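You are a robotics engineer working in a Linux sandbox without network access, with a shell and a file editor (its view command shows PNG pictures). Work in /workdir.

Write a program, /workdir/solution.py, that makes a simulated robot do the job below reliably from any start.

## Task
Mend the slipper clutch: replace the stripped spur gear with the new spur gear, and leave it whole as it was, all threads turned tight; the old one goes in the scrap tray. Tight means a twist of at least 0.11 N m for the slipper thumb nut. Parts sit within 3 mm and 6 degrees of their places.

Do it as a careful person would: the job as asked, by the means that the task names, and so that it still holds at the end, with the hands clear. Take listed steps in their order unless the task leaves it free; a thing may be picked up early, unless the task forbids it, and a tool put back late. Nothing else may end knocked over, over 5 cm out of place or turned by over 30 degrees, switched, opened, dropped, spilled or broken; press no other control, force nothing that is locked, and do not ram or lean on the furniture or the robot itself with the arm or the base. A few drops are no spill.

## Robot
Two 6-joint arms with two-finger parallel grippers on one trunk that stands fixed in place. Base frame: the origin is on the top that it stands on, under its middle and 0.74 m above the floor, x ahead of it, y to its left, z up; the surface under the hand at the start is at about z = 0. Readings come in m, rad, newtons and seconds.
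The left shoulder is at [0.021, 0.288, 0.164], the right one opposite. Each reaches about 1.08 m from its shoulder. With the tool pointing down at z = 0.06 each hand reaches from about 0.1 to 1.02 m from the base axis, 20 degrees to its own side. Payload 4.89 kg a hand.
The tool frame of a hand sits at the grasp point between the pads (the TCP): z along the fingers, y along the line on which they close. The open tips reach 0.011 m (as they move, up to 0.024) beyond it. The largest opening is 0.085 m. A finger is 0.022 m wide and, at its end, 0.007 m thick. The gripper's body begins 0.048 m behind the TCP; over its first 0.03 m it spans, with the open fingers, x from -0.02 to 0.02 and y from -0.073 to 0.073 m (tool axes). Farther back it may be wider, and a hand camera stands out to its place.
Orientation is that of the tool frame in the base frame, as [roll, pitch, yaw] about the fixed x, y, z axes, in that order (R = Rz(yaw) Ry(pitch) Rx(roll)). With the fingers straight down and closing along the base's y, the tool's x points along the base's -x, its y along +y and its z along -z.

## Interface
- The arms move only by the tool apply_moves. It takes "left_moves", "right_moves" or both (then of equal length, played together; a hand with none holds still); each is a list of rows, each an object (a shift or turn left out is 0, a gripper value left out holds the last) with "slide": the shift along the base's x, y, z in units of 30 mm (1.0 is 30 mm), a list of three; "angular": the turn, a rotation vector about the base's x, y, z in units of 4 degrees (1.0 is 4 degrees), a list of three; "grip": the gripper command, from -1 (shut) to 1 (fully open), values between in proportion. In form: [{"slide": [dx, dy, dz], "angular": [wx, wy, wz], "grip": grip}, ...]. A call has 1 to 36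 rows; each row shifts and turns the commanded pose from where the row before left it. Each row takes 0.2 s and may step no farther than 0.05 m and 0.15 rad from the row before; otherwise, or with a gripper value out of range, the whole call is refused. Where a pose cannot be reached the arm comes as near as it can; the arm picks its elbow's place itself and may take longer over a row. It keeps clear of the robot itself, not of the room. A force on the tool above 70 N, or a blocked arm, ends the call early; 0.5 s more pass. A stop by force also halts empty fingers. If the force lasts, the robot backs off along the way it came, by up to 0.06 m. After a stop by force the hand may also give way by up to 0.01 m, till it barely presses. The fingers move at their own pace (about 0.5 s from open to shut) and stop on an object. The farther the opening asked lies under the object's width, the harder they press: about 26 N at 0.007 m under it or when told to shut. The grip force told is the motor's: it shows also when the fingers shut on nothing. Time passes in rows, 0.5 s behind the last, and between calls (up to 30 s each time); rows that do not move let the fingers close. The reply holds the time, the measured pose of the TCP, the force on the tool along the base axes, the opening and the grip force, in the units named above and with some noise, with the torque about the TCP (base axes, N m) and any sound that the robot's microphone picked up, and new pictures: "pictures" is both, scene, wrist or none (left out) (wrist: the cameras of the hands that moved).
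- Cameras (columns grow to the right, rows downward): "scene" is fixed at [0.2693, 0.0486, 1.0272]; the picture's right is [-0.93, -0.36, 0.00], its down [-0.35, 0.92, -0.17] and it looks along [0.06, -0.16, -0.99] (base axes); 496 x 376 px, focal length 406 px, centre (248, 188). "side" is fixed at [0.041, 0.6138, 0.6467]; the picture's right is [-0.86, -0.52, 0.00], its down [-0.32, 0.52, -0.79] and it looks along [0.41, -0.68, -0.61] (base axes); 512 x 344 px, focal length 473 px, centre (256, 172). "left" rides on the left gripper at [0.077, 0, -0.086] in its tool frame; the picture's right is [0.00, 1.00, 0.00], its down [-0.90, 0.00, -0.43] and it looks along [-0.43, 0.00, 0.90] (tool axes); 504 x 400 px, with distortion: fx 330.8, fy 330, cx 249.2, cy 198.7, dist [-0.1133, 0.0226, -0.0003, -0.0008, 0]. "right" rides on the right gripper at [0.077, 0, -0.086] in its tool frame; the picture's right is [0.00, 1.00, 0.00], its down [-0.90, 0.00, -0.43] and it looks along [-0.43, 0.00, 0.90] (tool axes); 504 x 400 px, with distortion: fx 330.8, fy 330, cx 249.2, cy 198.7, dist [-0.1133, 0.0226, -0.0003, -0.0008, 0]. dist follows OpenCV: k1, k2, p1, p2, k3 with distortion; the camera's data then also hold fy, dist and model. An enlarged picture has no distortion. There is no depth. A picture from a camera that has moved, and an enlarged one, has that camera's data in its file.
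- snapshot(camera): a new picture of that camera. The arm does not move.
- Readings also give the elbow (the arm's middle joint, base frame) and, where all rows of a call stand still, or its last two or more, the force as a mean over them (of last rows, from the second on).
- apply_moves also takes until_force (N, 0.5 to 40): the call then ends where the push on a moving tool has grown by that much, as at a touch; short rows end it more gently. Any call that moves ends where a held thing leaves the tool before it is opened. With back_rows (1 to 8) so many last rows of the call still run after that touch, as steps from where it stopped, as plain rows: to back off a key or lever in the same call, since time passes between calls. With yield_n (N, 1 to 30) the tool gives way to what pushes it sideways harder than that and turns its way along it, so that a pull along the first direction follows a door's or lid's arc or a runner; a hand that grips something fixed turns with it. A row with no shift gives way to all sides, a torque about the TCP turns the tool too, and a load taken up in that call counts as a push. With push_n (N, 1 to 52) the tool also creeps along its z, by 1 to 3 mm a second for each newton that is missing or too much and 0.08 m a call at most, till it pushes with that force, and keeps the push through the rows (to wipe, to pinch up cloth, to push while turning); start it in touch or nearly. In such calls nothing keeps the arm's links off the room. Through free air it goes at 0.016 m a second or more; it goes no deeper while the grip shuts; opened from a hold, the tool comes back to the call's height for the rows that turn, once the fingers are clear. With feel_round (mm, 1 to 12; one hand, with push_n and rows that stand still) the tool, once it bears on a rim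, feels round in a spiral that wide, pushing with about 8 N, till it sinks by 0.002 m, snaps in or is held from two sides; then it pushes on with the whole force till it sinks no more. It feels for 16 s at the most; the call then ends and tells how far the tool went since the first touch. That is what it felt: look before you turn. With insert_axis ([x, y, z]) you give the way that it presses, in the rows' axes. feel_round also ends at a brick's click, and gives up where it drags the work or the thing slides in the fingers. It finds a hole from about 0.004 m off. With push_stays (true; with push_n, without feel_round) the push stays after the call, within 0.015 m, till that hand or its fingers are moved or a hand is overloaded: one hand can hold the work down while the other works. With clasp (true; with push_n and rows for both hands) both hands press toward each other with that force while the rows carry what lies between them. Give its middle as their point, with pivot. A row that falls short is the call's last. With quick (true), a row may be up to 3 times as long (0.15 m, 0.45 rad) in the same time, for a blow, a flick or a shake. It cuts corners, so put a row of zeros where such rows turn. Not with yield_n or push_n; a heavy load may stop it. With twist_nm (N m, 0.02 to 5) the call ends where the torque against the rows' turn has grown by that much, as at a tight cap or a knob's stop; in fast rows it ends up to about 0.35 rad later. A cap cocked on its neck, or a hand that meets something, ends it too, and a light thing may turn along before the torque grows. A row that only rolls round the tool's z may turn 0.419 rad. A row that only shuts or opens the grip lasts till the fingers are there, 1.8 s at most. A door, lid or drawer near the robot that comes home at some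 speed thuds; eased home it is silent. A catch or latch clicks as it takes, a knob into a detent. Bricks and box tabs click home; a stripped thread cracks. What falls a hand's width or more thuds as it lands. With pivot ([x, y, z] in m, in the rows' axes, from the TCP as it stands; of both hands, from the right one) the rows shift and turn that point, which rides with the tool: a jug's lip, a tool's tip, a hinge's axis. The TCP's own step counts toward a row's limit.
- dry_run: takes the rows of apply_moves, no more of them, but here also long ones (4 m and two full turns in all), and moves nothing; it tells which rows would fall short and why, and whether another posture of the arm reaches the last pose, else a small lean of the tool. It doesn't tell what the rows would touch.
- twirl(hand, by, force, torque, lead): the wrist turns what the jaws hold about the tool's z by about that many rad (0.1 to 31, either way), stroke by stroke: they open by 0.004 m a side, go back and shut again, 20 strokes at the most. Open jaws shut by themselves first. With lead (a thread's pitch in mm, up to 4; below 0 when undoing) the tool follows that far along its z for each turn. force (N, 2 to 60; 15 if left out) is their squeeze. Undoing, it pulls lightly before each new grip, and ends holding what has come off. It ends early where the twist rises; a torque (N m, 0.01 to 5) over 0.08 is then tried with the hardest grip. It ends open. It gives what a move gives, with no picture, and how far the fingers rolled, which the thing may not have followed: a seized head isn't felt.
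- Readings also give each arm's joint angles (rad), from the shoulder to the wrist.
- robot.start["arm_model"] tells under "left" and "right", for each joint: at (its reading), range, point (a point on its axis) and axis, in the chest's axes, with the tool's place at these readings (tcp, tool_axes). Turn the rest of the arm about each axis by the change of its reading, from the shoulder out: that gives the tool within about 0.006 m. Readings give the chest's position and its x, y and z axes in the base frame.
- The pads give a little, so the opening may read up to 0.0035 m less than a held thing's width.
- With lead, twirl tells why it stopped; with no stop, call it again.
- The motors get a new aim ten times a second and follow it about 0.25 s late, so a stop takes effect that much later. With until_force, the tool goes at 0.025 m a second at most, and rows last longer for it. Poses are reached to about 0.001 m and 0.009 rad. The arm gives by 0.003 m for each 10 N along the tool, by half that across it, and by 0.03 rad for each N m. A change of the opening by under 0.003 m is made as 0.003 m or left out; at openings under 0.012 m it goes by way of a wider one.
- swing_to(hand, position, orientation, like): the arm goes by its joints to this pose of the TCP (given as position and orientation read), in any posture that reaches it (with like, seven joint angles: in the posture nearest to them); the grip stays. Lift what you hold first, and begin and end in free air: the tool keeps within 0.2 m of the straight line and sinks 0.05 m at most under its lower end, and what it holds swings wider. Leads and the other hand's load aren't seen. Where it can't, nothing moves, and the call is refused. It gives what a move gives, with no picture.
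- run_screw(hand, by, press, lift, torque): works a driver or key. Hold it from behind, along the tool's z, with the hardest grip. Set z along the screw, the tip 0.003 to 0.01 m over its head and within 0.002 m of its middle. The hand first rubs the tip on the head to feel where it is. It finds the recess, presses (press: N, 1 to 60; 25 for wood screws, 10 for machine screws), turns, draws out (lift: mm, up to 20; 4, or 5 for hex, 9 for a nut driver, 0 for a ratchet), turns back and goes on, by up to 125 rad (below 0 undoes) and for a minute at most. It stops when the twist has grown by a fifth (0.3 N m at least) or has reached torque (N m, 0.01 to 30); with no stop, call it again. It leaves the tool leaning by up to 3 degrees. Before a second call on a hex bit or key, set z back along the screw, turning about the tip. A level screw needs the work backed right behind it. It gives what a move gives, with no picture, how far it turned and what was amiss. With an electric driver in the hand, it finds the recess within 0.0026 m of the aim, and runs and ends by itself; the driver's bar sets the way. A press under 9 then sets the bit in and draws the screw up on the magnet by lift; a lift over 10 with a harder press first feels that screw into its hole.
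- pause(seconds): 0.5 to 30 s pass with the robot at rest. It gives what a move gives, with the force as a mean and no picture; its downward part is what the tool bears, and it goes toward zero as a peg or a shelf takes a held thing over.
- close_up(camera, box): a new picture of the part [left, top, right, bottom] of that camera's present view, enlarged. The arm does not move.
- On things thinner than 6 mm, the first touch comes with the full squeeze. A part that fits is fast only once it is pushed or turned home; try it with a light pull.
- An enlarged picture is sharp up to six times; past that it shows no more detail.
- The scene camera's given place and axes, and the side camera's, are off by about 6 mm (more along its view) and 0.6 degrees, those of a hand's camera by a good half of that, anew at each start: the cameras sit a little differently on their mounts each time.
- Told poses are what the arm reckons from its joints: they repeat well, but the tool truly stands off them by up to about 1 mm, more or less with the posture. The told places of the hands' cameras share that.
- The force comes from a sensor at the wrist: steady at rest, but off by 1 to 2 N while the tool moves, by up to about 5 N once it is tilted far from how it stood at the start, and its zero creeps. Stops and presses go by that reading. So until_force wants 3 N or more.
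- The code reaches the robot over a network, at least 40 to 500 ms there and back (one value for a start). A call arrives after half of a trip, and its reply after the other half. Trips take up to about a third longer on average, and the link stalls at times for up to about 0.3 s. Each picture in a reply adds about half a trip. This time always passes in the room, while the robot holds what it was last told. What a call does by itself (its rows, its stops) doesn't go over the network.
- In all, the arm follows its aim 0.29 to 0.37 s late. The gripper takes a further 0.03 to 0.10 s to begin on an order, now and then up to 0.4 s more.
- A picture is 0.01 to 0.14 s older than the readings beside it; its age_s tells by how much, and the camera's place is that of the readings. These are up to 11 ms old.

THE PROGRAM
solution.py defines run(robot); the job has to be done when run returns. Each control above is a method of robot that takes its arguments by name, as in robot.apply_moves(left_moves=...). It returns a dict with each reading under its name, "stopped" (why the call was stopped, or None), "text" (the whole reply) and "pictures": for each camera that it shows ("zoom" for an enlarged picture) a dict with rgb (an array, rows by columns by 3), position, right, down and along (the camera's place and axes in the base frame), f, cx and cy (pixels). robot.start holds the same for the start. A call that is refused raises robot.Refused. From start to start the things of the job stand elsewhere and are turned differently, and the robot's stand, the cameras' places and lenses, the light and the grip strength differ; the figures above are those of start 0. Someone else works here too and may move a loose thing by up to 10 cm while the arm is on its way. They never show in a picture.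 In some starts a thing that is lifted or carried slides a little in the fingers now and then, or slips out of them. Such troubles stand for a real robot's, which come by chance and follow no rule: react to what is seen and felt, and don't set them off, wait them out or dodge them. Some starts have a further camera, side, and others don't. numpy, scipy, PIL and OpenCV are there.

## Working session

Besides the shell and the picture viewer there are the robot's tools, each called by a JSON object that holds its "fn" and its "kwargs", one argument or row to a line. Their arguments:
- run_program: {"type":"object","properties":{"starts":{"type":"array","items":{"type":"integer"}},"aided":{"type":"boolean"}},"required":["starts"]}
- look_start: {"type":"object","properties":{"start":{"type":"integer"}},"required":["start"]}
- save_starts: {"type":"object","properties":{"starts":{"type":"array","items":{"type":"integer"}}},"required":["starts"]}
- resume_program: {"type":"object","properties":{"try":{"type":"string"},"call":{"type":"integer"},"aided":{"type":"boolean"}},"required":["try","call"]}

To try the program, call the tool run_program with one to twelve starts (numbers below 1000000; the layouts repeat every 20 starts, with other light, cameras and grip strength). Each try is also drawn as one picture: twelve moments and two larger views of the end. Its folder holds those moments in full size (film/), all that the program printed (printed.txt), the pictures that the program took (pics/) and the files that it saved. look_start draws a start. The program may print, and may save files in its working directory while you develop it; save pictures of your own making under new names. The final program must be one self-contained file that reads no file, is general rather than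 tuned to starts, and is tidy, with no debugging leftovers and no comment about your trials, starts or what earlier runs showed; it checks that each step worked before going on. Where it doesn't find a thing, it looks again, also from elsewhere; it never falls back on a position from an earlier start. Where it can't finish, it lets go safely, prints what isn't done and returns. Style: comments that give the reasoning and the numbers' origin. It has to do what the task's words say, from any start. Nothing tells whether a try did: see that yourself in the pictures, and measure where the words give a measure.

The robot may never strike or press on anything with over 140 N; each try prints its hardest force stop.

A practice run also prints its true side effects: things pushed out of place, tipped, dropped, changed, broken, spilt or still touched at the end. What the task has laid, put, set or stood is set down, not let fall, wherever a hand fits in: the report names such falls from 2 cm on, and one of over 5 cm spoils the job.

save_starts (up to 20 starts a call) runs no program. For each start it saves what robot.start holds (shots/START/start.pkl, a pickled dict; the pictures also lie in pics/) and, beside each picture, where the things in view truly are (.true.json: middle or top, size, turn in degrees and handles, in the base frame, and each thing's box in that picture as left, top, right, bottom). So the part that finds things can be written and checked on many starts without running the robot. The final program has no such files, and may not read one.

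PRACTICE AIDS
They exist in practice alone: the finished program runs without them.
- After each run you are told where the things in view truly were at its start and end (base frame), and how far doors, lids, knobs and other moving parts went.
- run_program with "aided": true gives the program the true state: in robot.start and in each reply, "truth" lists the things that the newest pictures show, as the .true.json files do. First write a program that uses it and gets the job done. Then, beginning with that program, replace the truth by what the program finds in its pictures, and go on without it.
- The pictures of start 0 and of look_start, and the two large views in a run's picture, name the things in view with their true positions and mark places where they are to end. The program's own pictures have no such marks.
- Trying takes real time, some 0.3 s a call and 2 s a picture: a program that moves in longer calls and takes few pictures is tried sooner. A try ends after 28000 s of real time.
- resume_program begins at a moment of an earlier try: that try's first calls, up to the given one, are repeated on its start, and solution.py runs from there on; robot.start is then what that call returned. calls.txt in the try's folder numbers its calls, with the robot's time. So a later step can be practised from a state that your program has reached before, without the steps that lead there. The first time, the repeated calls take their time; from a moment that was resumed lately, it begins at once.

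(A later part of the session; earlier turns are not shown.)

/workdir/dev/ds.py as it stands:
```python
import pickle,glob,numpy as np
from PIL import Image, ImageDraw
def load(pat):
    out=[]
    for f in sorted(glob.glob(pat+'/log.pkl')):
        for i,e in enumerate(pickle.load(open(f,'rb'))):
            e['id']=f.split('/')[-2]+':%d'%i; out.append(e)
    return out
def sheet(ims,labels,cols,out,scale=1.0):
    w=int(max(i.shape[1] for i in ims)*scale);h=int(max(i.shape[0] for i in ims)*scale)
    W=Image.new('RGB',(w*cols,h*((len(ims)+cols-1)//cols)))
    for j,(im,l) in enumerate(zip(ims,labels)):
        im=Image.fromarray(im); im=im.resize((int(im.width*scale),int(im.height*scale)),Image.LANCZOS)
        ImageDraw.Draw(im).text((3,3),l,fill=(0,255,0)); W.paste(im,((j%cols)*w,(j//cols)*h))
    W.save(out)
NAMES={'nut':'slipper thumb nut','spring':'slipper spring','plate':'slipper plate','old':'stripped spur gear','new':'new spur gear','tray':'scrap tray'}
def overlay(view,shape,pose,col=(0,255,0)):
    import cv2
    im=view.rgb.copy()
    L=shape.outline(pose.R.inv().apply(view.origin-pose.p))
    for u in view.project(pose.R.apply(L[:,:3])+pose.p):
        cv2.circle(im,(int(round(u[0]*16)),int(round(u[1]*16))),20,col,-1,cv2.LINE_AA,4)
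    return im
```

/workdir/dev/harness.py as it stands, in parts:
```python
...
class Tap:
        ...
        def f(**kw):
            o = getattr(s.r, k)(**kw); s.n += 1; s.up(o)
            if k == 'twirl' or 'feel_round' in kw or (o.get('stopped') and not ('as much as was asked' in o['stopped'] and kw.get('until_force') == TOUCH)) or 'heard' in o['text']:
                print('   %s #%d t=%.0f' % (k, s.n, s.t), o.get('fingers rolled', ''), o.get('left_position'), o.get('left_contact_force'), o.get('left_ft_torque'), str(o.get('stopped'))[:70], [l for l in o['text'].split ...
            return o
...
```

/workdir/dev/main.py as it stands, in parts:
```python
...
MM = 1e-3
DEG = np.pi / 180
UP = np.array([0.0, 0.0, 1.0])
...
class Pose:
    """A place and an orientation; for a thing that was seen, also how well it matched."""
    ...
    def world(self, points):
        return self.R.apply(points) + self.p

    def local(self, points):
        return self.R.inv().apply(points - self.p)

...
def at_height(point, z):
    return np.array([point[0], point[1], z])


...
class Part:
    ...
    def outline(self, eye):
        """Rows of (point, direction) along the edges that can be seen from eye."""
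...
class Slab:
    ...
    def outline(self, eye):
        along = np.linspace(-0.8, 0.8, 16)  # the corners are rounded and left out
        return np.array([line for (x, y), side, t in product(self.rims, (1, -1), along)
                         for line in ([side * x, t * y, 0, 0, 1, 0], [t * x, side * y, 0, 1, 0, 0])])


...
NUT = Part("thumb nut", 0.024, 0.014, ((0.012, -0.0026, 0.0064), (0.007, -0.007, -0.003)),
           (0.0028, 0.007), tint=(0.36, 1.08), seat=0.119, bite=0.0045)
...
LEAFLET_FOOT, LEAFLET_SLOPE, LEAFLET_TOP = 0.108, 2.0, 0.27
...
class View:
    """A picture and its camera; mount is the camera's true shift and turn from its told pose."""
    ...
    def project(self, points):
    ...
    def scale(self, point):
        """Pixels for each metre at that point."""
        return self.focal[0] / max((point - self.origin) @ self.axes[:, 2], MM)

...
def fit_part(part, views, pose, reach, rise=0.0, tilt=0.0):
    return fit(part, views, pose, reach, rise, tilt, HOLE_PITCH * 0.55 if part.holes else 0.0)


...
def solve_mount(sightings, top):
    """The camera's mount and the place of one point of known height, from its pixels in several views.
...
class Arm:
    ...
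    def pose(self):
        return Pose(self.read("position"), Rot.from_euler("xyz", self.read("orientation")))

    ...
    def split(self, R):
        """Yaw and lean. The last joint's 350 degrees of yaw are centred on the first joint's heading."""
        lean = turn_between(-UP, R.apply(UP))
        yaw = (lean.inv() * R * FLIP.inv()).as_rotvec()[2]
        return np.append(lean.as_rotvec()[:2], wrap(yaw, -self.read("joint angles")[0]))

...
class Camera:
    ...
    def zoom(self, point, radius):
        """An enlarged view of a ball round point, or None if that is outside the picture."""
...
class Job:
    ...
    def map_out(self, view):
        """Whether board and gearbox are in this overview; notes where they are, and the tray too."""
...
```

```bash
cd /workdir && show(){ echo "== $1 $2"; grep -m1 -B$3 -A$4 -E "$2" runs/018_start$1/out.txt | cut -c1-230; }; show 40 "^taking off the plate" 4 22; show 41 "^fitting the spring: the hand" 3 34; show 42 "the hand was stopped" 6 3; show 48 "^DROP" 0 26; show 49 "^DROP plate" 0 30
```

```text
== 40 ^taking off the plate
  plan_grasp #102 t=320 plate -> [  0.    0.  113.5] tilt 180 yaw 90 sc 0.00 0.0460
  see #108 t=329 plate -> [-0.1  0.1 93.5] tilt 0 yaw 0 sc 0.73 | err [-0.5  1.3 -0.5] tilt 0
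  see #110 t=333 plate -> [ 0.1  0.1 93.5] tilt 0 yaw 0 sc 0.72 | err [-0.3  1.3 -0.5] tilt 0
   apply_moves #121 t=354  [0.3265, 0.1695, 0.0507] [0.4, 0.0, 0.8] [0.0, 0.01, 0.01] stopped in row 5 (left hand): the held thing left the tool; the comman 
taking off the plate: the plate slipped out of the fingers
  identify #126 t=362 plate -> [ 64.1 188.3   9.9] tilt 24 yaw 57 sc 0.40 | err [-2.4  2.6 -4.1] tilt 0
  identify #127 t=362 plate -> [ -33.  -180.7  -14.8] tilt 96 yaw -32 sc 0.25 | err [ -99.4 -366.4  -28.8] tilt 0
  identify #128 t=362 plate -> [  31.  -152.3   43.1] tilt 86 yaw 4 sc 0.43 | err [ -35.5 -338.    29.1] tilt 0
  identify #129 t=362 plate -> [ -32.6 -153.2  -12.8] tilt 94 yaw -32 sc 0.28 | err [ -99.1 -338.9  -26.8] tilt 0
  identify #130 t=362 plate -> [  41.5 -155.4  -12.4] tilt 83 yaw -0 sc 0.73 | err [ -25.  -341.1  -26.4] tilt 0
  measure #141 t=390 plate -> None
  measure #151 t=410 plate -> None
  identify #155 t=424 plate -> [ 65.4 187.1  13.4] tilt 1 yaw -0 sc 0.91 | err [-1.1  1.4 -0.6] tilt 0
  measure #166 t=437 plate -> [ 65.5 186.8  13.1] tilt 0 yaw -0 sc 0.88 | err [-0.9  1.1 -0.9] tilt 0
  plan_grasp #167 t=437 plate -> [ 65.5 186.8  33.1] tilt 180 yaw 90 sc 0.00 0.0460
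  see #172 t=450 plate -> [ 65.4 186.6  13.1] tilt 0 yaw -0 sc 0.80 | err [-1.1  0.9 -0.9] tilt 0
  see #174 t=454 plate -> [ 65.4 186.3  13.1] tilt 0 yaw -0 sc 0.82 | err [-1.1  0.6 -0.9] tilt 0
DROP plate at [ 65. 187.  80.] call 178
taking off the plate: the plate slipped out of the fingers
  identify #185 t=472 plate -> [ 62.3 173.5  38.1] tilt 114 yaw -170 sc 0.36 | err [ -3.2 -12.3  24.1] tilt 0
  identify #186 t=472 plate -> [  29.5 -161.3   36.4] tilt 83 yaw -0 sc 0.56 | err [ -35.9 -347.    22.4] tilt 0
  measure #197 t=492 plate -> None
  measure #207 t=512 plate -> None
  identify #211 t=526 plate -> [ 65.  187.3  13.9] tilt 1 yaw -0 sc 0.90 | err [-0.5  1.6 -0.1] tilt 0
  measure #222 t=540 plate -> [ 65.2 187.   12.5] tilt 0 yaw -0 sc 0.82 | err [-0.2  1.3 -1.5] tilt 0
  plan_grasp #223 t=540 plate -> [ 65.2 187.   33. ] tilt 180 yaw 90 sc 0.00 0.0460
  see #228 t=552 plate -> [ 65.2 186.2  12.5] tilt 0 yaw -0 sc 0.81 | err [-0.3  0.4 -1.5] tilt 0
== 41 ^fitting the spring: the hand
  plan_grasp #241 t=555 spring -> [ 75.8 -36.2  34.3] tilt 180 yaw 180 sc 0.00 0.0280
  see #246 t=566 spring -> [ 75.8 -36.1  16. ] tilt 0 yaw 0 sc 0.83 | err [ 0.6 -0.1  0. ] tilt 0
  see #248 t=570 spring -> [ 75.4 -36.1  16. ] tilt 0 yaw 0 sc 0.72 | err [0.3 0.  0. ] tilt 0
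fitting the spring: the hand was stopped on its way
DROP spring at [ 11.  -5. 213.] call 259
   apply_moves #260 t=594  [0.2231, -0.0228, 0.2127] [0.6, -0.2, 0.5] [0.01, 0.1, -0.01] None ['heard: thud']
fitting the spring: the spring slipped out of the fingers
  identify #266 t=601 spring -> [-15.6 -28.4  99. ] tilt 91 yaw -178 sc 0.55 | err [-27.7 -24.3  -6. ] tilt 0
  measure #277 t=615 spring -> None
  identify #281 t=627 spring -> [-16.5 -39.4  58.7] tilt 92 yaw -179 sc 0.54 | err [-28.7 -35.3 -46.3] tilt 0
  measure #292 t=644 spring -> None
  identify #296 t=654 spring -> [-46.5  -3.6  78.5] tilt 69 yaw 50 sc 0.51 | err [-58.7   0.5 -26.5] tilt 0
  identify #297 t=654 spring -> [-113.8 -378.    -9.1] tilt 34 yaw 116 sc 0.47 | err [-126.  -374.  -114.1] tilt 0
  identify #298 t=654 spring -> [ 14.7 -31.3  94.7] tilt 86 yaw -2 sc 0.31 | err [  2.5 -27.2 -10.3] tilt 0
  identify #299 t=654 spring -> [-15.6 -35.7 105.3] tilt 90 yaw -179 sc 0.45 | err [-27.8 -31.6   0.3] tilt 0
  identify #300 t=654 spring -> [ 16.3 -36.1  75.9] tilt 85 yaw -2 sc 0.41 | err [  4.1 -32.  -29.1] tilt 0
  identify #301 t=654 spring -> [-10.  -51.5 100.5] tilt 80 yaw 48 sc 0.50 | err [-22.2 -47.5  -4.5] tilt 0
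  measure #312 t=673 spring -> None
  measure #322 t=691 spring -> [ -1.3 -59.9  79.3] tilt 89 yaw 91 sc 0.39 | err [-13.4 -55.8 -25.7] tilt 0
  plan_grasp #323 t=691 spring -> [ -1.3 -73.9  91.1] tilt 130 yaw 90 sc 0.00 0.0280
  see #328 t=706 spring -> None
fitting the spring: the spring is not where it should be
  identify #333 t=714 spring -> [-47.9  11.1  59.3] tilt 88 yaw 90 sc 0.54 | err [-60.   15.1 -45.7] tilt 0
  measure #344 t=728 spring -> None
  identify #348 t=740 spring -> [-16.8 -41.   55.4] tilt 93 yaw -179 sc 0.54 | err [-28.9 -36.9 -49.6] tilt 0
  measure #359 t=758 spring -> None
  identify #363 t=767 spring -> [-44.8  -2.6  75.5] tilt 70 yaw 90 sc 0.52 | err [-57.    1.5 -29.5] tilt 0
  identify #364 t=767 spring -> [-113.5 -377.2   -7. ] tilt 34 yaw 116 sc 0.48 | err [-125.7 -373.2 -112. ] tilt 0
  identify #365 t=767 spring -> [ 19.3 -26.3  53.3] tilt 85 yaw -2 sc 0.40 | err [  7.1 -22.2 -51.7] tilt 0
  identify #366 t=767 spring -> [ 14.8 -31.3  97.3] tilt 85 yaw -1 sc 0.39 | err [  2.6 -27.2  -7.7] tilt 0
  identify #367 t=767 spring -> [13.7 -2.5 99.3] tilt 8 yaw -0 sc 0.67 | err [ 1.5  1.5 -5.7] tilt 0
  measure #378 t=784 spring -> [ 12.5  -4.6 105.4] tilt 0 yaw 0 sc 0.46 | err [ 0.3 -0.5  0.4] tilt 0
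  plan_grasp #379 t=784 spring -> [ 12.5  -4.6 123.7] tilt 180 yaw 157 sc 0.00 0.0280
  see #384 t=797 spring -> [ 12.5  -4.4 105.4] tilt 0 yaw 0 sc 0.65 | err [ 0.4 -0.3  0.4] tilt 0
  see #386 t=801 spring -> [ 12.6  -4.1 105.4] tilt 0 yaw 0 sc 0.60 | err [ 0.4 -0.1  0.4] tilt 0
  see #394 t=813 plate -> [ 0.1 -0.  93.5] tilt 0 yaw 0 sc 0.75 | err [-0.1 -1.  -0.5] tilt 0
  see #396 t=815 spring -> [  0.3   1.5 134.8] tilt 0 yaw -67 sc 0.67 | err [0.2 0.5 0.8] tilt 1
  see #402 t=827 spring -> [ -0.6  -0.8 105. ] tilt 0 yaw 0 sc 0.74 | err [0.3 0.2 0. ] tilt 0
== 42 the hand was stopped
  identify #178 t=476 new gear -> [-0.3 69.6 22.9] tilt 22 yaw -11 sc 0.85 | err [ 1.1 -0.6  0.9] tilt 158
  measure #189 t=493 new gear -> [-0.5 70.  22.4] tilt 22 yaw -11 sc 0.78 | err [ 0.9 -0.2  0.4] tilt 158
  plan_grasp #190 t=493 new gear -> [-0.5 75.6 37.8] tilt 160 yaw 90 sc 0.00 0.0650
  see #195 t=507 new gear -> [-0.6 70.4 22.4] tilt 22 yaw -11 sc 0.78 | err [0.8 0.1 0.4] tilt 158
  see #197 t=511 new gear -> [-0.6 70.8 22.4] tilt 22 yaw -11 sc 0.76 | err [0.7 0.6 0.4] tilt 158
   apply_moves #199 t=518  [0.3124, 0.1581, 0.0822] [1.8, 1.1, 3.0] [-0.14, 0.09, 0.03] stopped in row 17 (left hand): the force on the tool changed by as muc 
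fitting the new gear: the hand was stopped on its way
  see #205 t=528 hub -> [ 0.  -0.2 79. ] tilt 0 yaw 0 sc 0.71
  see #207 t=530 new gear -> [  0.3  -1.1 130.7] tilt 7 yaw -19 sc 0.73 | err [0.7 0.5 0.7] tilt 174
   apply_moves #214 t=548  [0.3123, 0.0799, 0.1018] [0.2, 0.1, 1.0] [0.0, 0.07, 0.03] stopped in row 3 (left hand): it sank and bears again, or is held from 
== 48 ^DROP
DROP thumb nut at [ 69. 110.  88.] call 249
screwing on the thumb nut: the thumb nut slipped out of the fingers
  identify #256 t=567 thumb nut -> [116.8 103.6  11.8] tilt 89 yaw 7 sc 0.58 | err [ 0.4  0.9 -0.2] tilt 90
  measure #267 t=586 thumb nut -> [117.1 102.8  11. ] tilt 90 yaw 117 sc 0.41 | err [ 0.6  0.1 -1. ] tilt 90
  plan_grasp #268 t=586 thumb nut -> [120.3 103.7  34.2] tilt 170 yaw -165 sc 0.00 0.0310
  see #273 t=613 thumb nut -> [117.3 103.1  11. ] tilt 90 yaw 117 sc 0.45 | err [ 0.8  0.4 -1. ] tilt 90
  see #275 t=616 thumb nut -> [117.4 102.8  11. ] tilt 90 yaw 117 sc 0.63 | err [ 0.9  0.1 -1. ] tilt 90
screwing on the thumb nut: nothing is under the thumb nut
  set_down #298 t=675 [ 27.1 106.5  39.6] tilt 140 yaw 45 sc 0.00 -> [18.7 94.3 18.4] tilt 41 yaw -134 sc 0.00
  see #299 t=675 thumb nut -> None
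  identify #303 t=683 thumb nut -> [25.4 99.8 17. ] tilt 1 yaw -0 sc 0.75 | err [-0.   0.1  1. ] tilt 0
  measure #314 t=696 thumb nut -> [25.5 99.  15.4] tilt 0 yaw -0 sc 0.54 | err [ 0.1 -0.8 -0.6] tilt 0
  plan_grasp #315 t=696 thumb nut -> [25.5 99.  34.7] tilt 180 yaw 90 sc 0.00 0.0380
  see #320 t=720 thumb nut -> [25.5 98.7 15.4] tilt 0 yaw -0 sc 0.66 | err [ 0.  -1.1 -0.6] tilt 0
  see #322 t=724 thumb nut -> [25.3 98.5 15.4] tilt 0 yaw -0 sc 0.77 | err [-0.2 -1.2 -0.6] tilt 0
  see #333 t=743 plate -> [-0.   0.2 93.5] tilt 0 yaw 0 sc 0.61 | err [ 0.5 -0.5 -0.5] tilt 0
  see #335 t=745 thumb nut -> [ -0.4   1.9 136. ] tilt 0 yaw -0 sc 0.59 | err [ 0.1 -0.6  0. ] tilt 0
   twirl #342 t=814 17.802 [0.162, 0.0325, 0.1403] [-0.2, -0.1, -0.4] [0.01, 0.0, 0.01] None 
  centre_on_nut #345 t=817  -> 0.0023
   twirl #346 t=877 15.708 [0.1623, 0.0326, 0.1388] [0.1, 0.5, -0.3] [-0.09, 0.03, -0.01] None 
  centre_on_nut #353 t=884  -> 0.0005
   twirl #354 t=926 6.301 [0.1611, 0.0335, 0.1378] [0.3, -0.1, 0.0] [-0.01, 0.05, 0.0] the twist at the wrist rose to the torque asked for 
  centre_on_nut #357 t=928  -> -0.0002
  plan_grasp #358 t=928 thumb nut -> [ -0.6   1.  138.1] tilt 180 yaw 90 sc 0.00 0.0380
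  see #364 t=935 thumb nut -> [ -0.8   1.  118.8] tilt 0 yaw 0 sc 0.65 | err [-0.2 -0.6 -0.2] tilt 0
  see #366 t=938 thumb nut -> [ -0.9   0.9 118.8] tilt 0 yaw 0 sc 0.78 | err [-0.4 -0.6 -0.2] tilt 0
   twists [0.0, 0.17, 0.19] 0.0
== 49 ^DROP plate
DROP plate at [ 67. 186.  97.] call 139
taking off the plate: the plate slipped out of the fingers
  identify #146 t=379 plate -> [  26.6 -219.6  -10.8] tilt 115 yaw -90 sc 0.59 | err [ -41.  -405.   -24.8] tilt 0
  measure #157 t=395 plate -> None
  identify #161 t=408 plate -> None
  identify #162 t=408 plate -> [  41.5 -168.8  -11.6] tilt 84 yaw 0 sc 0.60 | err [ -26.  -354.2  -25.6] tilt 0
  measure #173 t=432 plate -> None
  identify #177 t=443 plate -> None
  identify #178 t=443 plate -> [  42.4 -155.8  -14.9] tilt 82 yaw -0 sc 0.48 | err [ -25.1 -341.3  -28.9] tilt 0
  measure #189 t=467 plate -> None
  identify #193 t=478 plate -> None
  identify #194 t=478 plate -> [  41.6 -159.8  -12.3] tilt 70 yaw 7 sc 0.45 | err [ -25.9 -345.3  -26.3] tilt 0
  identify #195 t=478 plate -> [  43.5 -197.   -10.4] tilt 70 yaw 3 sc 0.49 | err [ -24.1 -382.4  -24.4] tilt 0
  identify #196 t=478 plate -> [  45.1 -191.4  -13.7] tilt 74 yaw -0 sc 0.61 | err [ -22.4 -376.9  -27.7] tilt 0
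  measure #207 t=507 plate -> None
  measure #217 t=531 plate -> None
  identify #221 t=542 plate -> [ -41.3 -185.3   -0. ] tilt 101 yaw -180 sc 0.65 | err [-108.8 -370.7  -14. ] tilt 0
  measure #232 t=564 plate -> None
taking off the plate: the plate is not in any picture
  identify #237 t=576 plate -> [  42.  -199.8  -14.8] tilt 83 yaw 0 sc 0.60 | err [ -25.5 -385.3  -28.8] tilt 0
  measure #248 t=597 plate -> None
  identify #252 t=608 plate -> [ 62.  180.5  42.7] tilt 115 yaw -133 sc 0.33 | err [-5.5 -5.  28.7] tilt 0
  identify #253 t=608 plate -> None
  measure #264 t=626 plate -> [ 66.7 186.1  14.1] tilt 0 yaw 0 sc 0.81 | err [-0.8  0.7  0.1] tilt 0
  plan_grasp #265 t=626 plate -> [ 66.7 186.1  34.1] tilt 180 yaw 90 sc 0.00 0.0460
  see #270 t=638 plate -> [ 66.8 186.   14.1] tilt 0 yaw 0 sc 0.77 | err [-0.7  0.5  0.1] tilt 0
  see #272 t=642 plate -> [ 66.7 186.4  14.1] tilt 0 yaw 0 sc 0.63 | err [-0.8  0.9  0.1] tilt 0
  set_down #287 t=675 [-66.6 -93.9  33.5] tilt 180 yaw 90 sc 0.00 -> [-67.9 -91.4  13.9] tilt 0 yaw 0 sc 0.00
  see #288 t=675 plate -> [-67.9 -92.4  13.5] tilt 0 yaw 0 sc 0.83 | err [-0.4  0.1 -0.5] tilt 0
  plan_grasp #289 t=675 stripped gear -> [  0.    0.  102.4] tilt 180 yaw 90 sc 0.00 0.0650
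  see #295 t=684 stripped gear -> [-0.2  0.3 85. ] tilt 0 yaw -18 sc 0.65 | err [-0.7  0.8  0. ] tilt 0
```

```bash
cd /workdir && show(){ echo "== $1 $2"; grep -m1 -B$3 -A$4 -E "$2" runs/018_start$1/out.txt | cut -c1-200; }; show 46 "^DROP spring" 0 14; show 46 "^fitting the spring" 4 12; python3 - <<'EOF'
import sys; sys.path.insert(0,'dev')
from ds import *
import glob
ims=[];ls=[]
for r in ('45','49'):
    fs=sorted(glob.glob('runs/018_start%s/pics/*zoom.png'%r))[:7]
    ims+=[np.array(Image.open(f).convert('RGB')) for f in fs]; ls+=[r+' '+f.split('/')[-1] for f in fs]
sheet(ims,ls,5,'dev/v.png',0.55)
EOF
```

```text
== 46 ^DROP spring
DROP spring at [ 66. -30. 175.] call 95
   apply_moves #96 t=303  [0.2281, 0.0023, 0.1752] [0.0, 0.5, 0.1] [-0.08, 0.02, 0.0] None ['heard: thud']
taking off the spring: the spring slipped out of the fingers
  identify #102 t=309 spring -> [-52.8  10.9  22.4] tilt 88 yaw 88 sc 0.46 | err [-119.4   42.1    6.4] tilt 0
  identify #103 t=309 spring -> [ 70.4 -33.7   7.7] tilt 16 yaw 1 sc 0.73 | err [ 3.8 -2.5 -8.3] tilt 0
  measure #114 t=322 spring -> [ 66.1 -32.1  16.2] tilt 0 yaw 61 sc 0.58 | err [-0.5 -0.9  0.2] tilt 0
  plan_grasp #115 t=322 spring -> [ 66.1 -32.1  34.5] tilt 180 yaw -180 sc 0.00 0.0280
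  see #120 t=339 spring -> [ 66.6 -31.5  16.2] tilt 0 yaw 61 sc 0.87 | err [-0.  -0.3  0.2] tilt 0
  see #122 t=342 spring -> [ 66.5 -31.2  16.2] tilt 0 yaw 61 sc 0.47 | err [-0.1 -0.   0.2] tilt 0
  set_down #137 t=372 [ 74.7 -34.8  34.6] tilt 180 yaw -180 sc 0.00 -> [ 73.8 -33.7  15.9] tilt 0 yaw 61 sc 0.00
  see #138 t=372 spring -> [ 74.5 -33.6  16. ] tilt 0 yaw 0 sc 0.87 | err [ 0.9 -0.4  0. ] tilt 0
  plan_grasp #139 t=372 plate -> [  0.    0.  113.5] tilt 180 yaw 90 sc 0.00 0.0460
  see #145 t=381 plate -> [ 0.1  0.2 93.5] tilt 0 yaw 0 sc 0.70 | err [ 0.5  0.4 -0.5] tilt 0
  see #147 t=385 plate -> [ 0.2  0.4 93.5] tilt 0 yaw 0 sc 0.68 | err [ 0.6  0.6 -0.5] tilt 0
  set_down #161 t=410 [ 65.6 -96.   32.6] tilt 180 yaw 90 sc 0.00 -> [ 64.9 -95.8  14. ] tilt 0 yaw -0 sc 0.00
== 46 ^fitting the spring
   apply_moves #279 t=619  [0.1624, 0.0325, 0.1141] [0.1, 1.0, 0.8] [-0.11, 0.1, 0.02] stopped in row 3 (left hand): it sank and bears again, or is held from 
  see #283 t=623 plate -> [ 0.5 -0.6 93.5] tilt 0 yaw 0 sc 0.73 | err [ 0.4  0.3 -0.5] tilt 0
  plan_grasp #284 t=623 spring -> [ 75.  -34.3  34.3] tilt 180 yaw -180 sc 0.00 0.0280
  see #289 t=634 spring -> None
fitting the spring: the spring is not where it should be
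  identify #294 t=639 spring -> [-52.5  10.5  29.2] tilt 88 yaw 87 sc 0.49 | err [-189.6   44.4   22.2] tilt 90
  identify #295 t=639 spring -> [-18.9  20.7  65.4] tilt 91 yaw -179 sc 0.50 | err [-156.    54.6   58.4] tilt 90
  identify #296 t=639 spring -> [-15.8 -21.5 112. ] tilt 91 yaw -178 sc 0.51 | err [-152.9   12.4  105. ] tilt 90
  identify #297 t=639 spring -> [-15.6 -29.9  93.8] tilt 91 yaw -178 sc 0.55 | err [-152.7    3.9   86.8] tilt 90
  measure #308 t=655 spring -> None
  measure #319 t=674 spring -> None
  identify #323 t=685 spring -> [-15.7 -40.6  58.4] tilt 92 yaw -179 sc 0.52 | err [-152.8   -6.7   51.4] tilt 90
  measure #334 t=702 spring -> None
  identify #338 t=711 spring -> [-49.3   9.6  42.1] tilt 70 yaw 49 sc 0.48 | err [-186.4   43.5   35.1] tilt 90
  identify #339 t=711 spring -> [ -55.  -420.1    8.8] tilt 59 yaw -117 sc 0.44 | err [-192.1 -386.2    1.8] tilt 90
  identify #340 t=711 spring -> [-16.4 -32.9 119.3] tilt 90 yaw -179 sc 0.42 | err [-153.5    1.   112.3] tilt 90
  identify #341 t=711 spring -> [-16.1  21.1  97.1] tilt 101 yaw 168 sc 0.43 | err [-153.2   55.    90.1] tilt 90
```

View /workdir/dev/v.png

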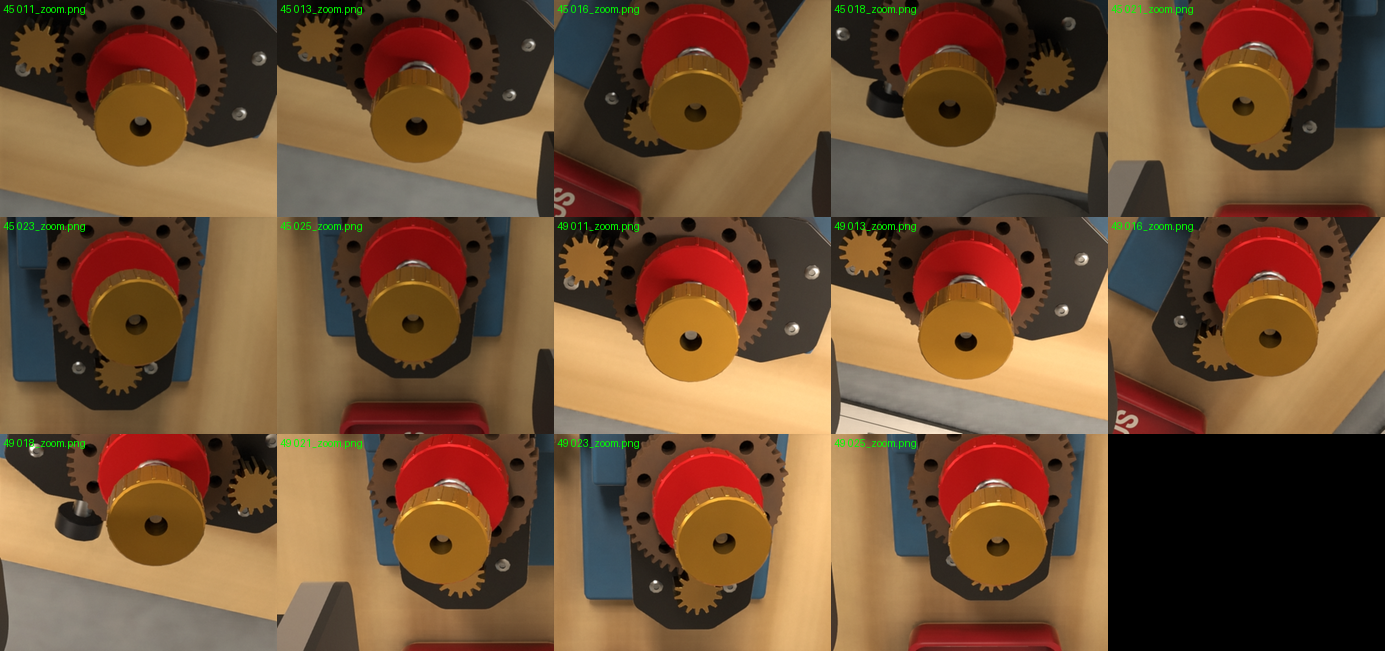

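```bash
cd /workdir && cat runs/018_start45/pics/011_zoom.json; ls runs/018_start45/pics | head -30; cat > dev/rp.py <<'EOF'
import sys,json,glob,os; sys.path.insert(0,'/workdir/dev')
from main import *
from ds import sheet
from PIL import Image
np.set_printoptions(precision=2,suppress=True,linewidth=200)
def pic(f):
    j=json.load(open(f[:-4]+'.json')); d={k:(np.array(v) if isinstance(v,list) else v) for k,v in j.items()}
    d['rgb']=np.array(Image.open(f).convert('RGB')); return d
def draw(view,thing,pose,im=None,col=(0,255,0)):
    im=view.picture['rgb'].copy() if im is None else im
    for u in view.project(pose.world(thing.outline(pose.local(view.origin))[:,:3])):
        cv2.circle(im,(int(round(u[0]*16)),int(round(u[1]*16))),20,col,-1,cv2.LINE_AA,4)
    return im
def calib(run,S,verbose=False,first=0):
    top=np.array([S[0],S[1],0.126]); si=[]; ims=[]
    for f in sorted(glob.glob(run+'/pics/*zoom.png'))[first:first+7]:
        v=View(pic(f)); n=fit_part(NUT,[v],Pose(top-0.007*UP),0.014,0.015)
        si.append((v.picture,v.project(n.p+0.007*UP))); ims.append(draw(v,NUT,n))
        if verbose: print(f[-12:],(n.p+0.007*UP-top)/MM,round(n.score,2))
    m,t,miss=solve_mount(si,top)
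    if verbose:
        print('mount',m[:3]/MM,m[3:]/DEG,'top',(t-top)/MM,'miss',miss/MM)
        for p,px in si:
            v=View(p,m); print('  ',(v.project(t)-px)/v.scale(t)/MM)
    return m,ims
EOF
python3 - <<'EOF'
import sys; sys.path.insert(0,'dev')
from rp import *
ims=calib('runs/018_start45',(0.162,0.082),True)[1]+calib('runs/018_start49',(0.262,0.032),True)[1]
sheet(ims,['']*14,5,'dev/v.png',0.55)
EOF
```

```text
{"position": [0.0859, 0.0598, 0.2963], "right": [-0.2571, 0.9664, -0.0021], "down": [0.8715, 0.2328, 0.4315], "along": [0.4175, 0.109, -0.9021], "f": 1350.7, "cx": 258.7, "cy": 250.4, "age_s": 0.021}000_left.json
000_left.png
000_right.json
000_right.png
000_scene.json
000_scene.png
000_side.json
000_side.png
004_scene.json
004_scene.png
008_left.json
008_left.png
011_zoom.json
011_zoom.png
013_zoom.json
013_zoom.png
016_zoom.json
016_zoom.png
018_zoom.json
018_zoom.png
021_zoom.json
021_zoom.png
023_zoom.json
023_zoom.png
025_zoom.json
025_zoom.png
031_scene.json
031_scene.png
034_left.json
034_left.png
011_zoom.png [ 1.67 -2.39 -4.1 ] 0.81
013_zoom.png [ 2.23 -2.42 -4.61] 0.78
016_zoom.png [-1.58 -2.02 -4.22] 0.73
018_zoom.png [-1.2   2.57 -4.51] 0.79
021_zoom.png [-2.33 -0.21 -3.63] 0.75
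023_zoom.png [-2.63  0.21 -2.49] 0.76
025_zoom.png [-2.29 -0.3  -2.89] 0.76
mount [ 3.08  0.69 -3.22] [-0.18 -0.1   0.08] top [0.45 0.08 0.  ] miss 0.2916460930583829
   [-0.07 -0.03]
   [0.05 0.  ]
   [-0.    0.02]
   [-0.02  0.03]
   [0.02 0.05]
   [0.12 0.06]
   [-0.08 -0.29]
011_zoom.png [-4.77  0.69 -0.02] 0.8
013_zoom.png [-4.33  0.39 -0.36] 0.79
016_zoom.png [-1.85  4.48  0.25] 0.72
018_zoom.png [ 3.58  0.56 -0.09] 0.79
021_zoom.png [0.72 5.08 0.34] 0.72
023_zoom.png [0.29 4.9  0.6 ] 0.76
025_zoom.png [0.37 4.69 0.91] 0.72
mount [-0.08  2.97  1.93] [-0.24 -0.33 -0.05] top [-0.51  0.52  0.  ] miss 0.28198717661844536
   [-0.11 -0.09]
   [ 0.04 -0.02]
   [ 0.07 -0.01]
   [-0.14  0.05]
   [0.02 0.12]
   [0.1  0.13]
   [-0.01 -0.28]
```

```bash
cd /workdir && python3 - <<'EOF'
import sys,time; sys.path.insert(0,'dev')
from rp import *
rng=np.random.default_rng(1)
for run,S in (('runs/018_start45',(0.162,0.082)),('runs/018_start49',(0.262,0.032))):
    top=np.array([S[0],S[1],0.126])
    for f in sorted(glob.glob(run+'/pics/*zoom.png'))[:7]:
        v=View(pic(f)); n0=fit_part(NUT,[v],Pose(top-0.007*UP),0.014,0.015); out=[]; t=time.time()
        for k in range(12):
            off=np.append(rng.uniform(-5,5,2),0)*MM
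            n=fit_part(NUT,[v],Pose(top-0.007*UP+off),0.014,0.015)
            e=np.linalg.norm(v.project(n.p+0.007*UP)-v.project(n0.p+0.007*UP))/v.scale(n0.p)/MM
            if e>0.2: out.append('%.1f/%.2f/dz%.1f'%(e,n.score,(n.p-n0.p)[2]/MM))
        print(f[-12:],round(n0.score,2),out,round((time.time()-t)/12,2))
EOF
```

```text
011_zoom.png 0.81 [] 0.12
013_zoom.png 0.78 [] 0.14
016_zoom.png 0.73 [] 0.13
018_zoom.png 0.79 [] 0.14
021_zoom.png 0.75 [] 0.13
023_zoom.png 0.76 [] 0.13
025_zoom.png 0.76 [] 0.14
011_zoom.png 0.8 [] 0.12
013_zoom.png 0.79 [] 0.14
016_zoom.png 0.72 [] 0.14
018_zoom.png 0.79 [] 0.14
021_zoom.png 0.72 [] 0.13
023_zoom.png 0.76 [] 0.13
025_zoom.png 0.72 [] 0.14
```

```bash
cd /workdir && python3 - <<'EOF'
import sys,time; sys.path.insert(0,'dev')
from rp import *
rng=np.random.default_rng(1)
for run,S in (('runs/018_start45',(0.162,0.082)),('runs/018_start49',(0.262,0.032))):
    top=np.array([S[0],S[1],0.126]); si=[]
    for f in sorted(glob.glob(run+'/pics/*zoom.png'))[:7]:
        v=View(pic(f)); n=fit_part(NUT,[v],Pose(top-0.007*UP),0.014,0.015)
        si.append((v.picture,v.project(n.p+0.007*UP)))
    print([round(solve_mount(si,top+np.append(rng.uniform(-8,8,2),0)*MM)[2]/MM,2) for k in range(20)])
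EOF
head -32 runs/018_start45/calls.txt | tr '\n' ';'
```

```text
[np.float64(0.29), np.float64(0.29), np.float64(0.29), np.float64(0.29), np.float64(0.29), np.float64(0.29), np.float64(0.29), np.float64(0.29), np.float64(0.29), np.float64(0.29), np.float64(0.29), np.float64(0.29), np.float64(0.29), np.float64(0.29), np.float64(0.29), np.float64(0.29), np.float64(0.29), np.float64(0.29), np.float64(0.29), np.float64(0.29)]
[np.float64(0.28), np.float64(0.28), np.float64(0.28), np.float64(0.28), np.float64(0.28), np.float64(0.28), np.float64(0.28), np.float64(0.28), np.float64(0.28), np.float64(0.28), np.float64(0.28), np.float64(0.28), np.float64(0.28), np.float64(0.28), np.float64(0.28), np.float64(0.28), np.float64(0.28), np.float64(0.28), np.float64(0.28), np.float64(0.28)]
1 1.5 s apply_moves;2 3.7 s apply_moves;3 4.8 s apply_moves;4 5.1 s snapshot;5 9.6 s apply_moves;6 10.9 s apply_moves;7 10.9 s snapshot;8 12.6 s apply_moves;9 14.0 s apply_moves;10 14.1 s close_up;11 15.3 s apply_moves;12 15.4 s close_up;13 18.3 s apply_moves;14 18.4 s close_up;15 22.0 s apply_moves;16 22.1 s close_up;17 24.9 s apply_moves;18 25.0 s close_up;19 26.5 s apply_moves;20 26.5 s close_up;21 27.8 s apply_moves;22 27.9 s close_up;23 29.0 s apply_moves;24 30.4 s apply_moves;25 32.0 s apply_moves;26 33.7 s apply_moves;27 33.8 s snapshot;28 37.1 s apply_moves;29 38.3 s apply_moves;30 38.4 s snapshot;31 39.8 s apply_moves;32 41.3 s apply_moves;
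```

```bash
cd /workdir && cat >> dev/rp.py <<'EOF'
def fake_job(mount=np.zeros(6)):
    j=Job.__new__(Job); j.where={}; j.shaft=None; j.peg=[]; j.spent=[]; j.leaflet=LEAFLET_FOOT; j.balked=[]; j.held=None
    return j
EOF
python3 - <<'EOF'
import sys,time; sys.path.insert(0,'dev')
from rp import *
for run,S in (('runs/018_start45',(0.162,0.082)),('runs/018_start49',(0.262,0.032))):
    j=fake_job(); print(j.map_out(View(pic(run+'/pics/008_left.png'))), j.shaft.p)
    top=at_height(j.shaft.p,0.126); si=[]
    for f in sorted(glob.glob(run+'/pics/*zoom.png'))[:7]:
        v=View(pic(f)); n=fit_part(NUT,[v],Pose(top-0.007*UP),0.014,0.015); print((n.p+0.007*UP-top)/MM,n.score)
        si.append((v.picture,v.project(n.p+0.007*UP)))
    print(solve_mount(si,top))
EOF
```

```text
True [0.16 0.08 0.  ]
[ 3.55  0.82 -4.11] 0.8086581330202421
[-16.34  -4.41   8.66] 0.458112360648427
[ 0.28  1.2  -4.18] 0.7279578371464
[ 0.67  5.77 -4.51] 0.7883240916651288
[-0.47  2.97 -3.68] 0.7535207732984937
[-0.75  3.4  -2.53] 0.7608984435931704
[-0.42  2.91 -2.89] 0.7632237872797308
(array([ 0.,  0., -0., -0., -0.,  0.]), array([0.16, 0.08, 0.13]), np.float64(0.012450917400063329))Traceback (most recent call last):
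  File "<stdin>", line 4, in <module>
  File "/workdir/dev/rp.py", line 7, in pic
    j=json.load(open(f[:-4]+'.json')); d={k:(np.array(v) if isinstance(v,list) else v) for k,v in j.items()}
                ~~~~^^^^^^^^^^^^^^^^
FileNotFoundError: [Errno 2] No such file or directory: 'runs/018_start49/pics/008_left.json'
```

```bash
cd /workdir && python3 - <<'EOF'
import sys,time; sys.path.insert(0,'dev')
from rp import *
import re
def pics_after(run,call,n):
    # pictures are numbered by their own counter: map by order of picture-taking calls
    calls=[l.split() for l in open(run+'/calls.txt')]
    pc=[int(c[0]) for c in calls if c[3] in('snapshot','close_up')]
    fs=[f for f in sorted(glob.glob(run+'/pics/*.png'),key=lambda f:int(os.path.basename(f).split('_')[0])) if not os.path.basename(f).startswith('000')]
    assert len(pc)==len(fs),(len(pc),len(fs))
    return [(c,f) for c,f in zip(pc,fs) if c>=call][:n]
L=pics_after('runs/018_start40',122,3)+pics_after('runs/018_start40',152,2)+pics_after('runs/018_start40',182,2)+pics_after('runs/018_start49',158,2)+pics_after('runs/018_start49',249,3)
print(L)
sheet([pic(f)['rgb'] for c,f in L],[f[5:] for c,f in L],4,'dev/v.png',0.7)
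import inspect
open('dev/rp.py','a').write('''def pics_after(run,call,n):
    calls=[l.split() for l in open(run+'/calls.txt')]
    pc=[int(c[0]) for c in calls if c[3] in('snapshot','close_up')]
    fs=[f for f in sorted(glob.glob(run+'/pics/*.png'),key=lambda f:int(os.path.basename(f).split('_')[0])) if not os.path.basename(f).startswith('000')]
    assert len(pc)==len(fs),(len(pc),len(fs))
    return [(c,f) for c,f in zip(pc,fs) if c>=call][:n]
''')
EOF
```

```text
[(125, 'runs/018_start40/pics/144_left.png'), (126, 'runs/018_start40/pics/145_zoom.png'), (127, 'runs/018_start40/pics/147_zoom.png'), (154, 'runs/018_start40/pics/176_left.png'), (155, 'runs/018_start40/pics/178_zoom.png'), (184, 'runs/018_start40/pics/208_left.png'), (185, 'runs/018_start40/pics/209_zoom.png'), (160, 'runs/018_start49/pics/182_left.png'), (161, 'runs/018_start49/pics/183_zoom.png'), (251, 'runs/018_start49/pics/280_left.png'), (252, 'runs/018_start49/pics/281_zoom.png'), (253, 'runs/018_start49/pics/282_zoom.png')]
```

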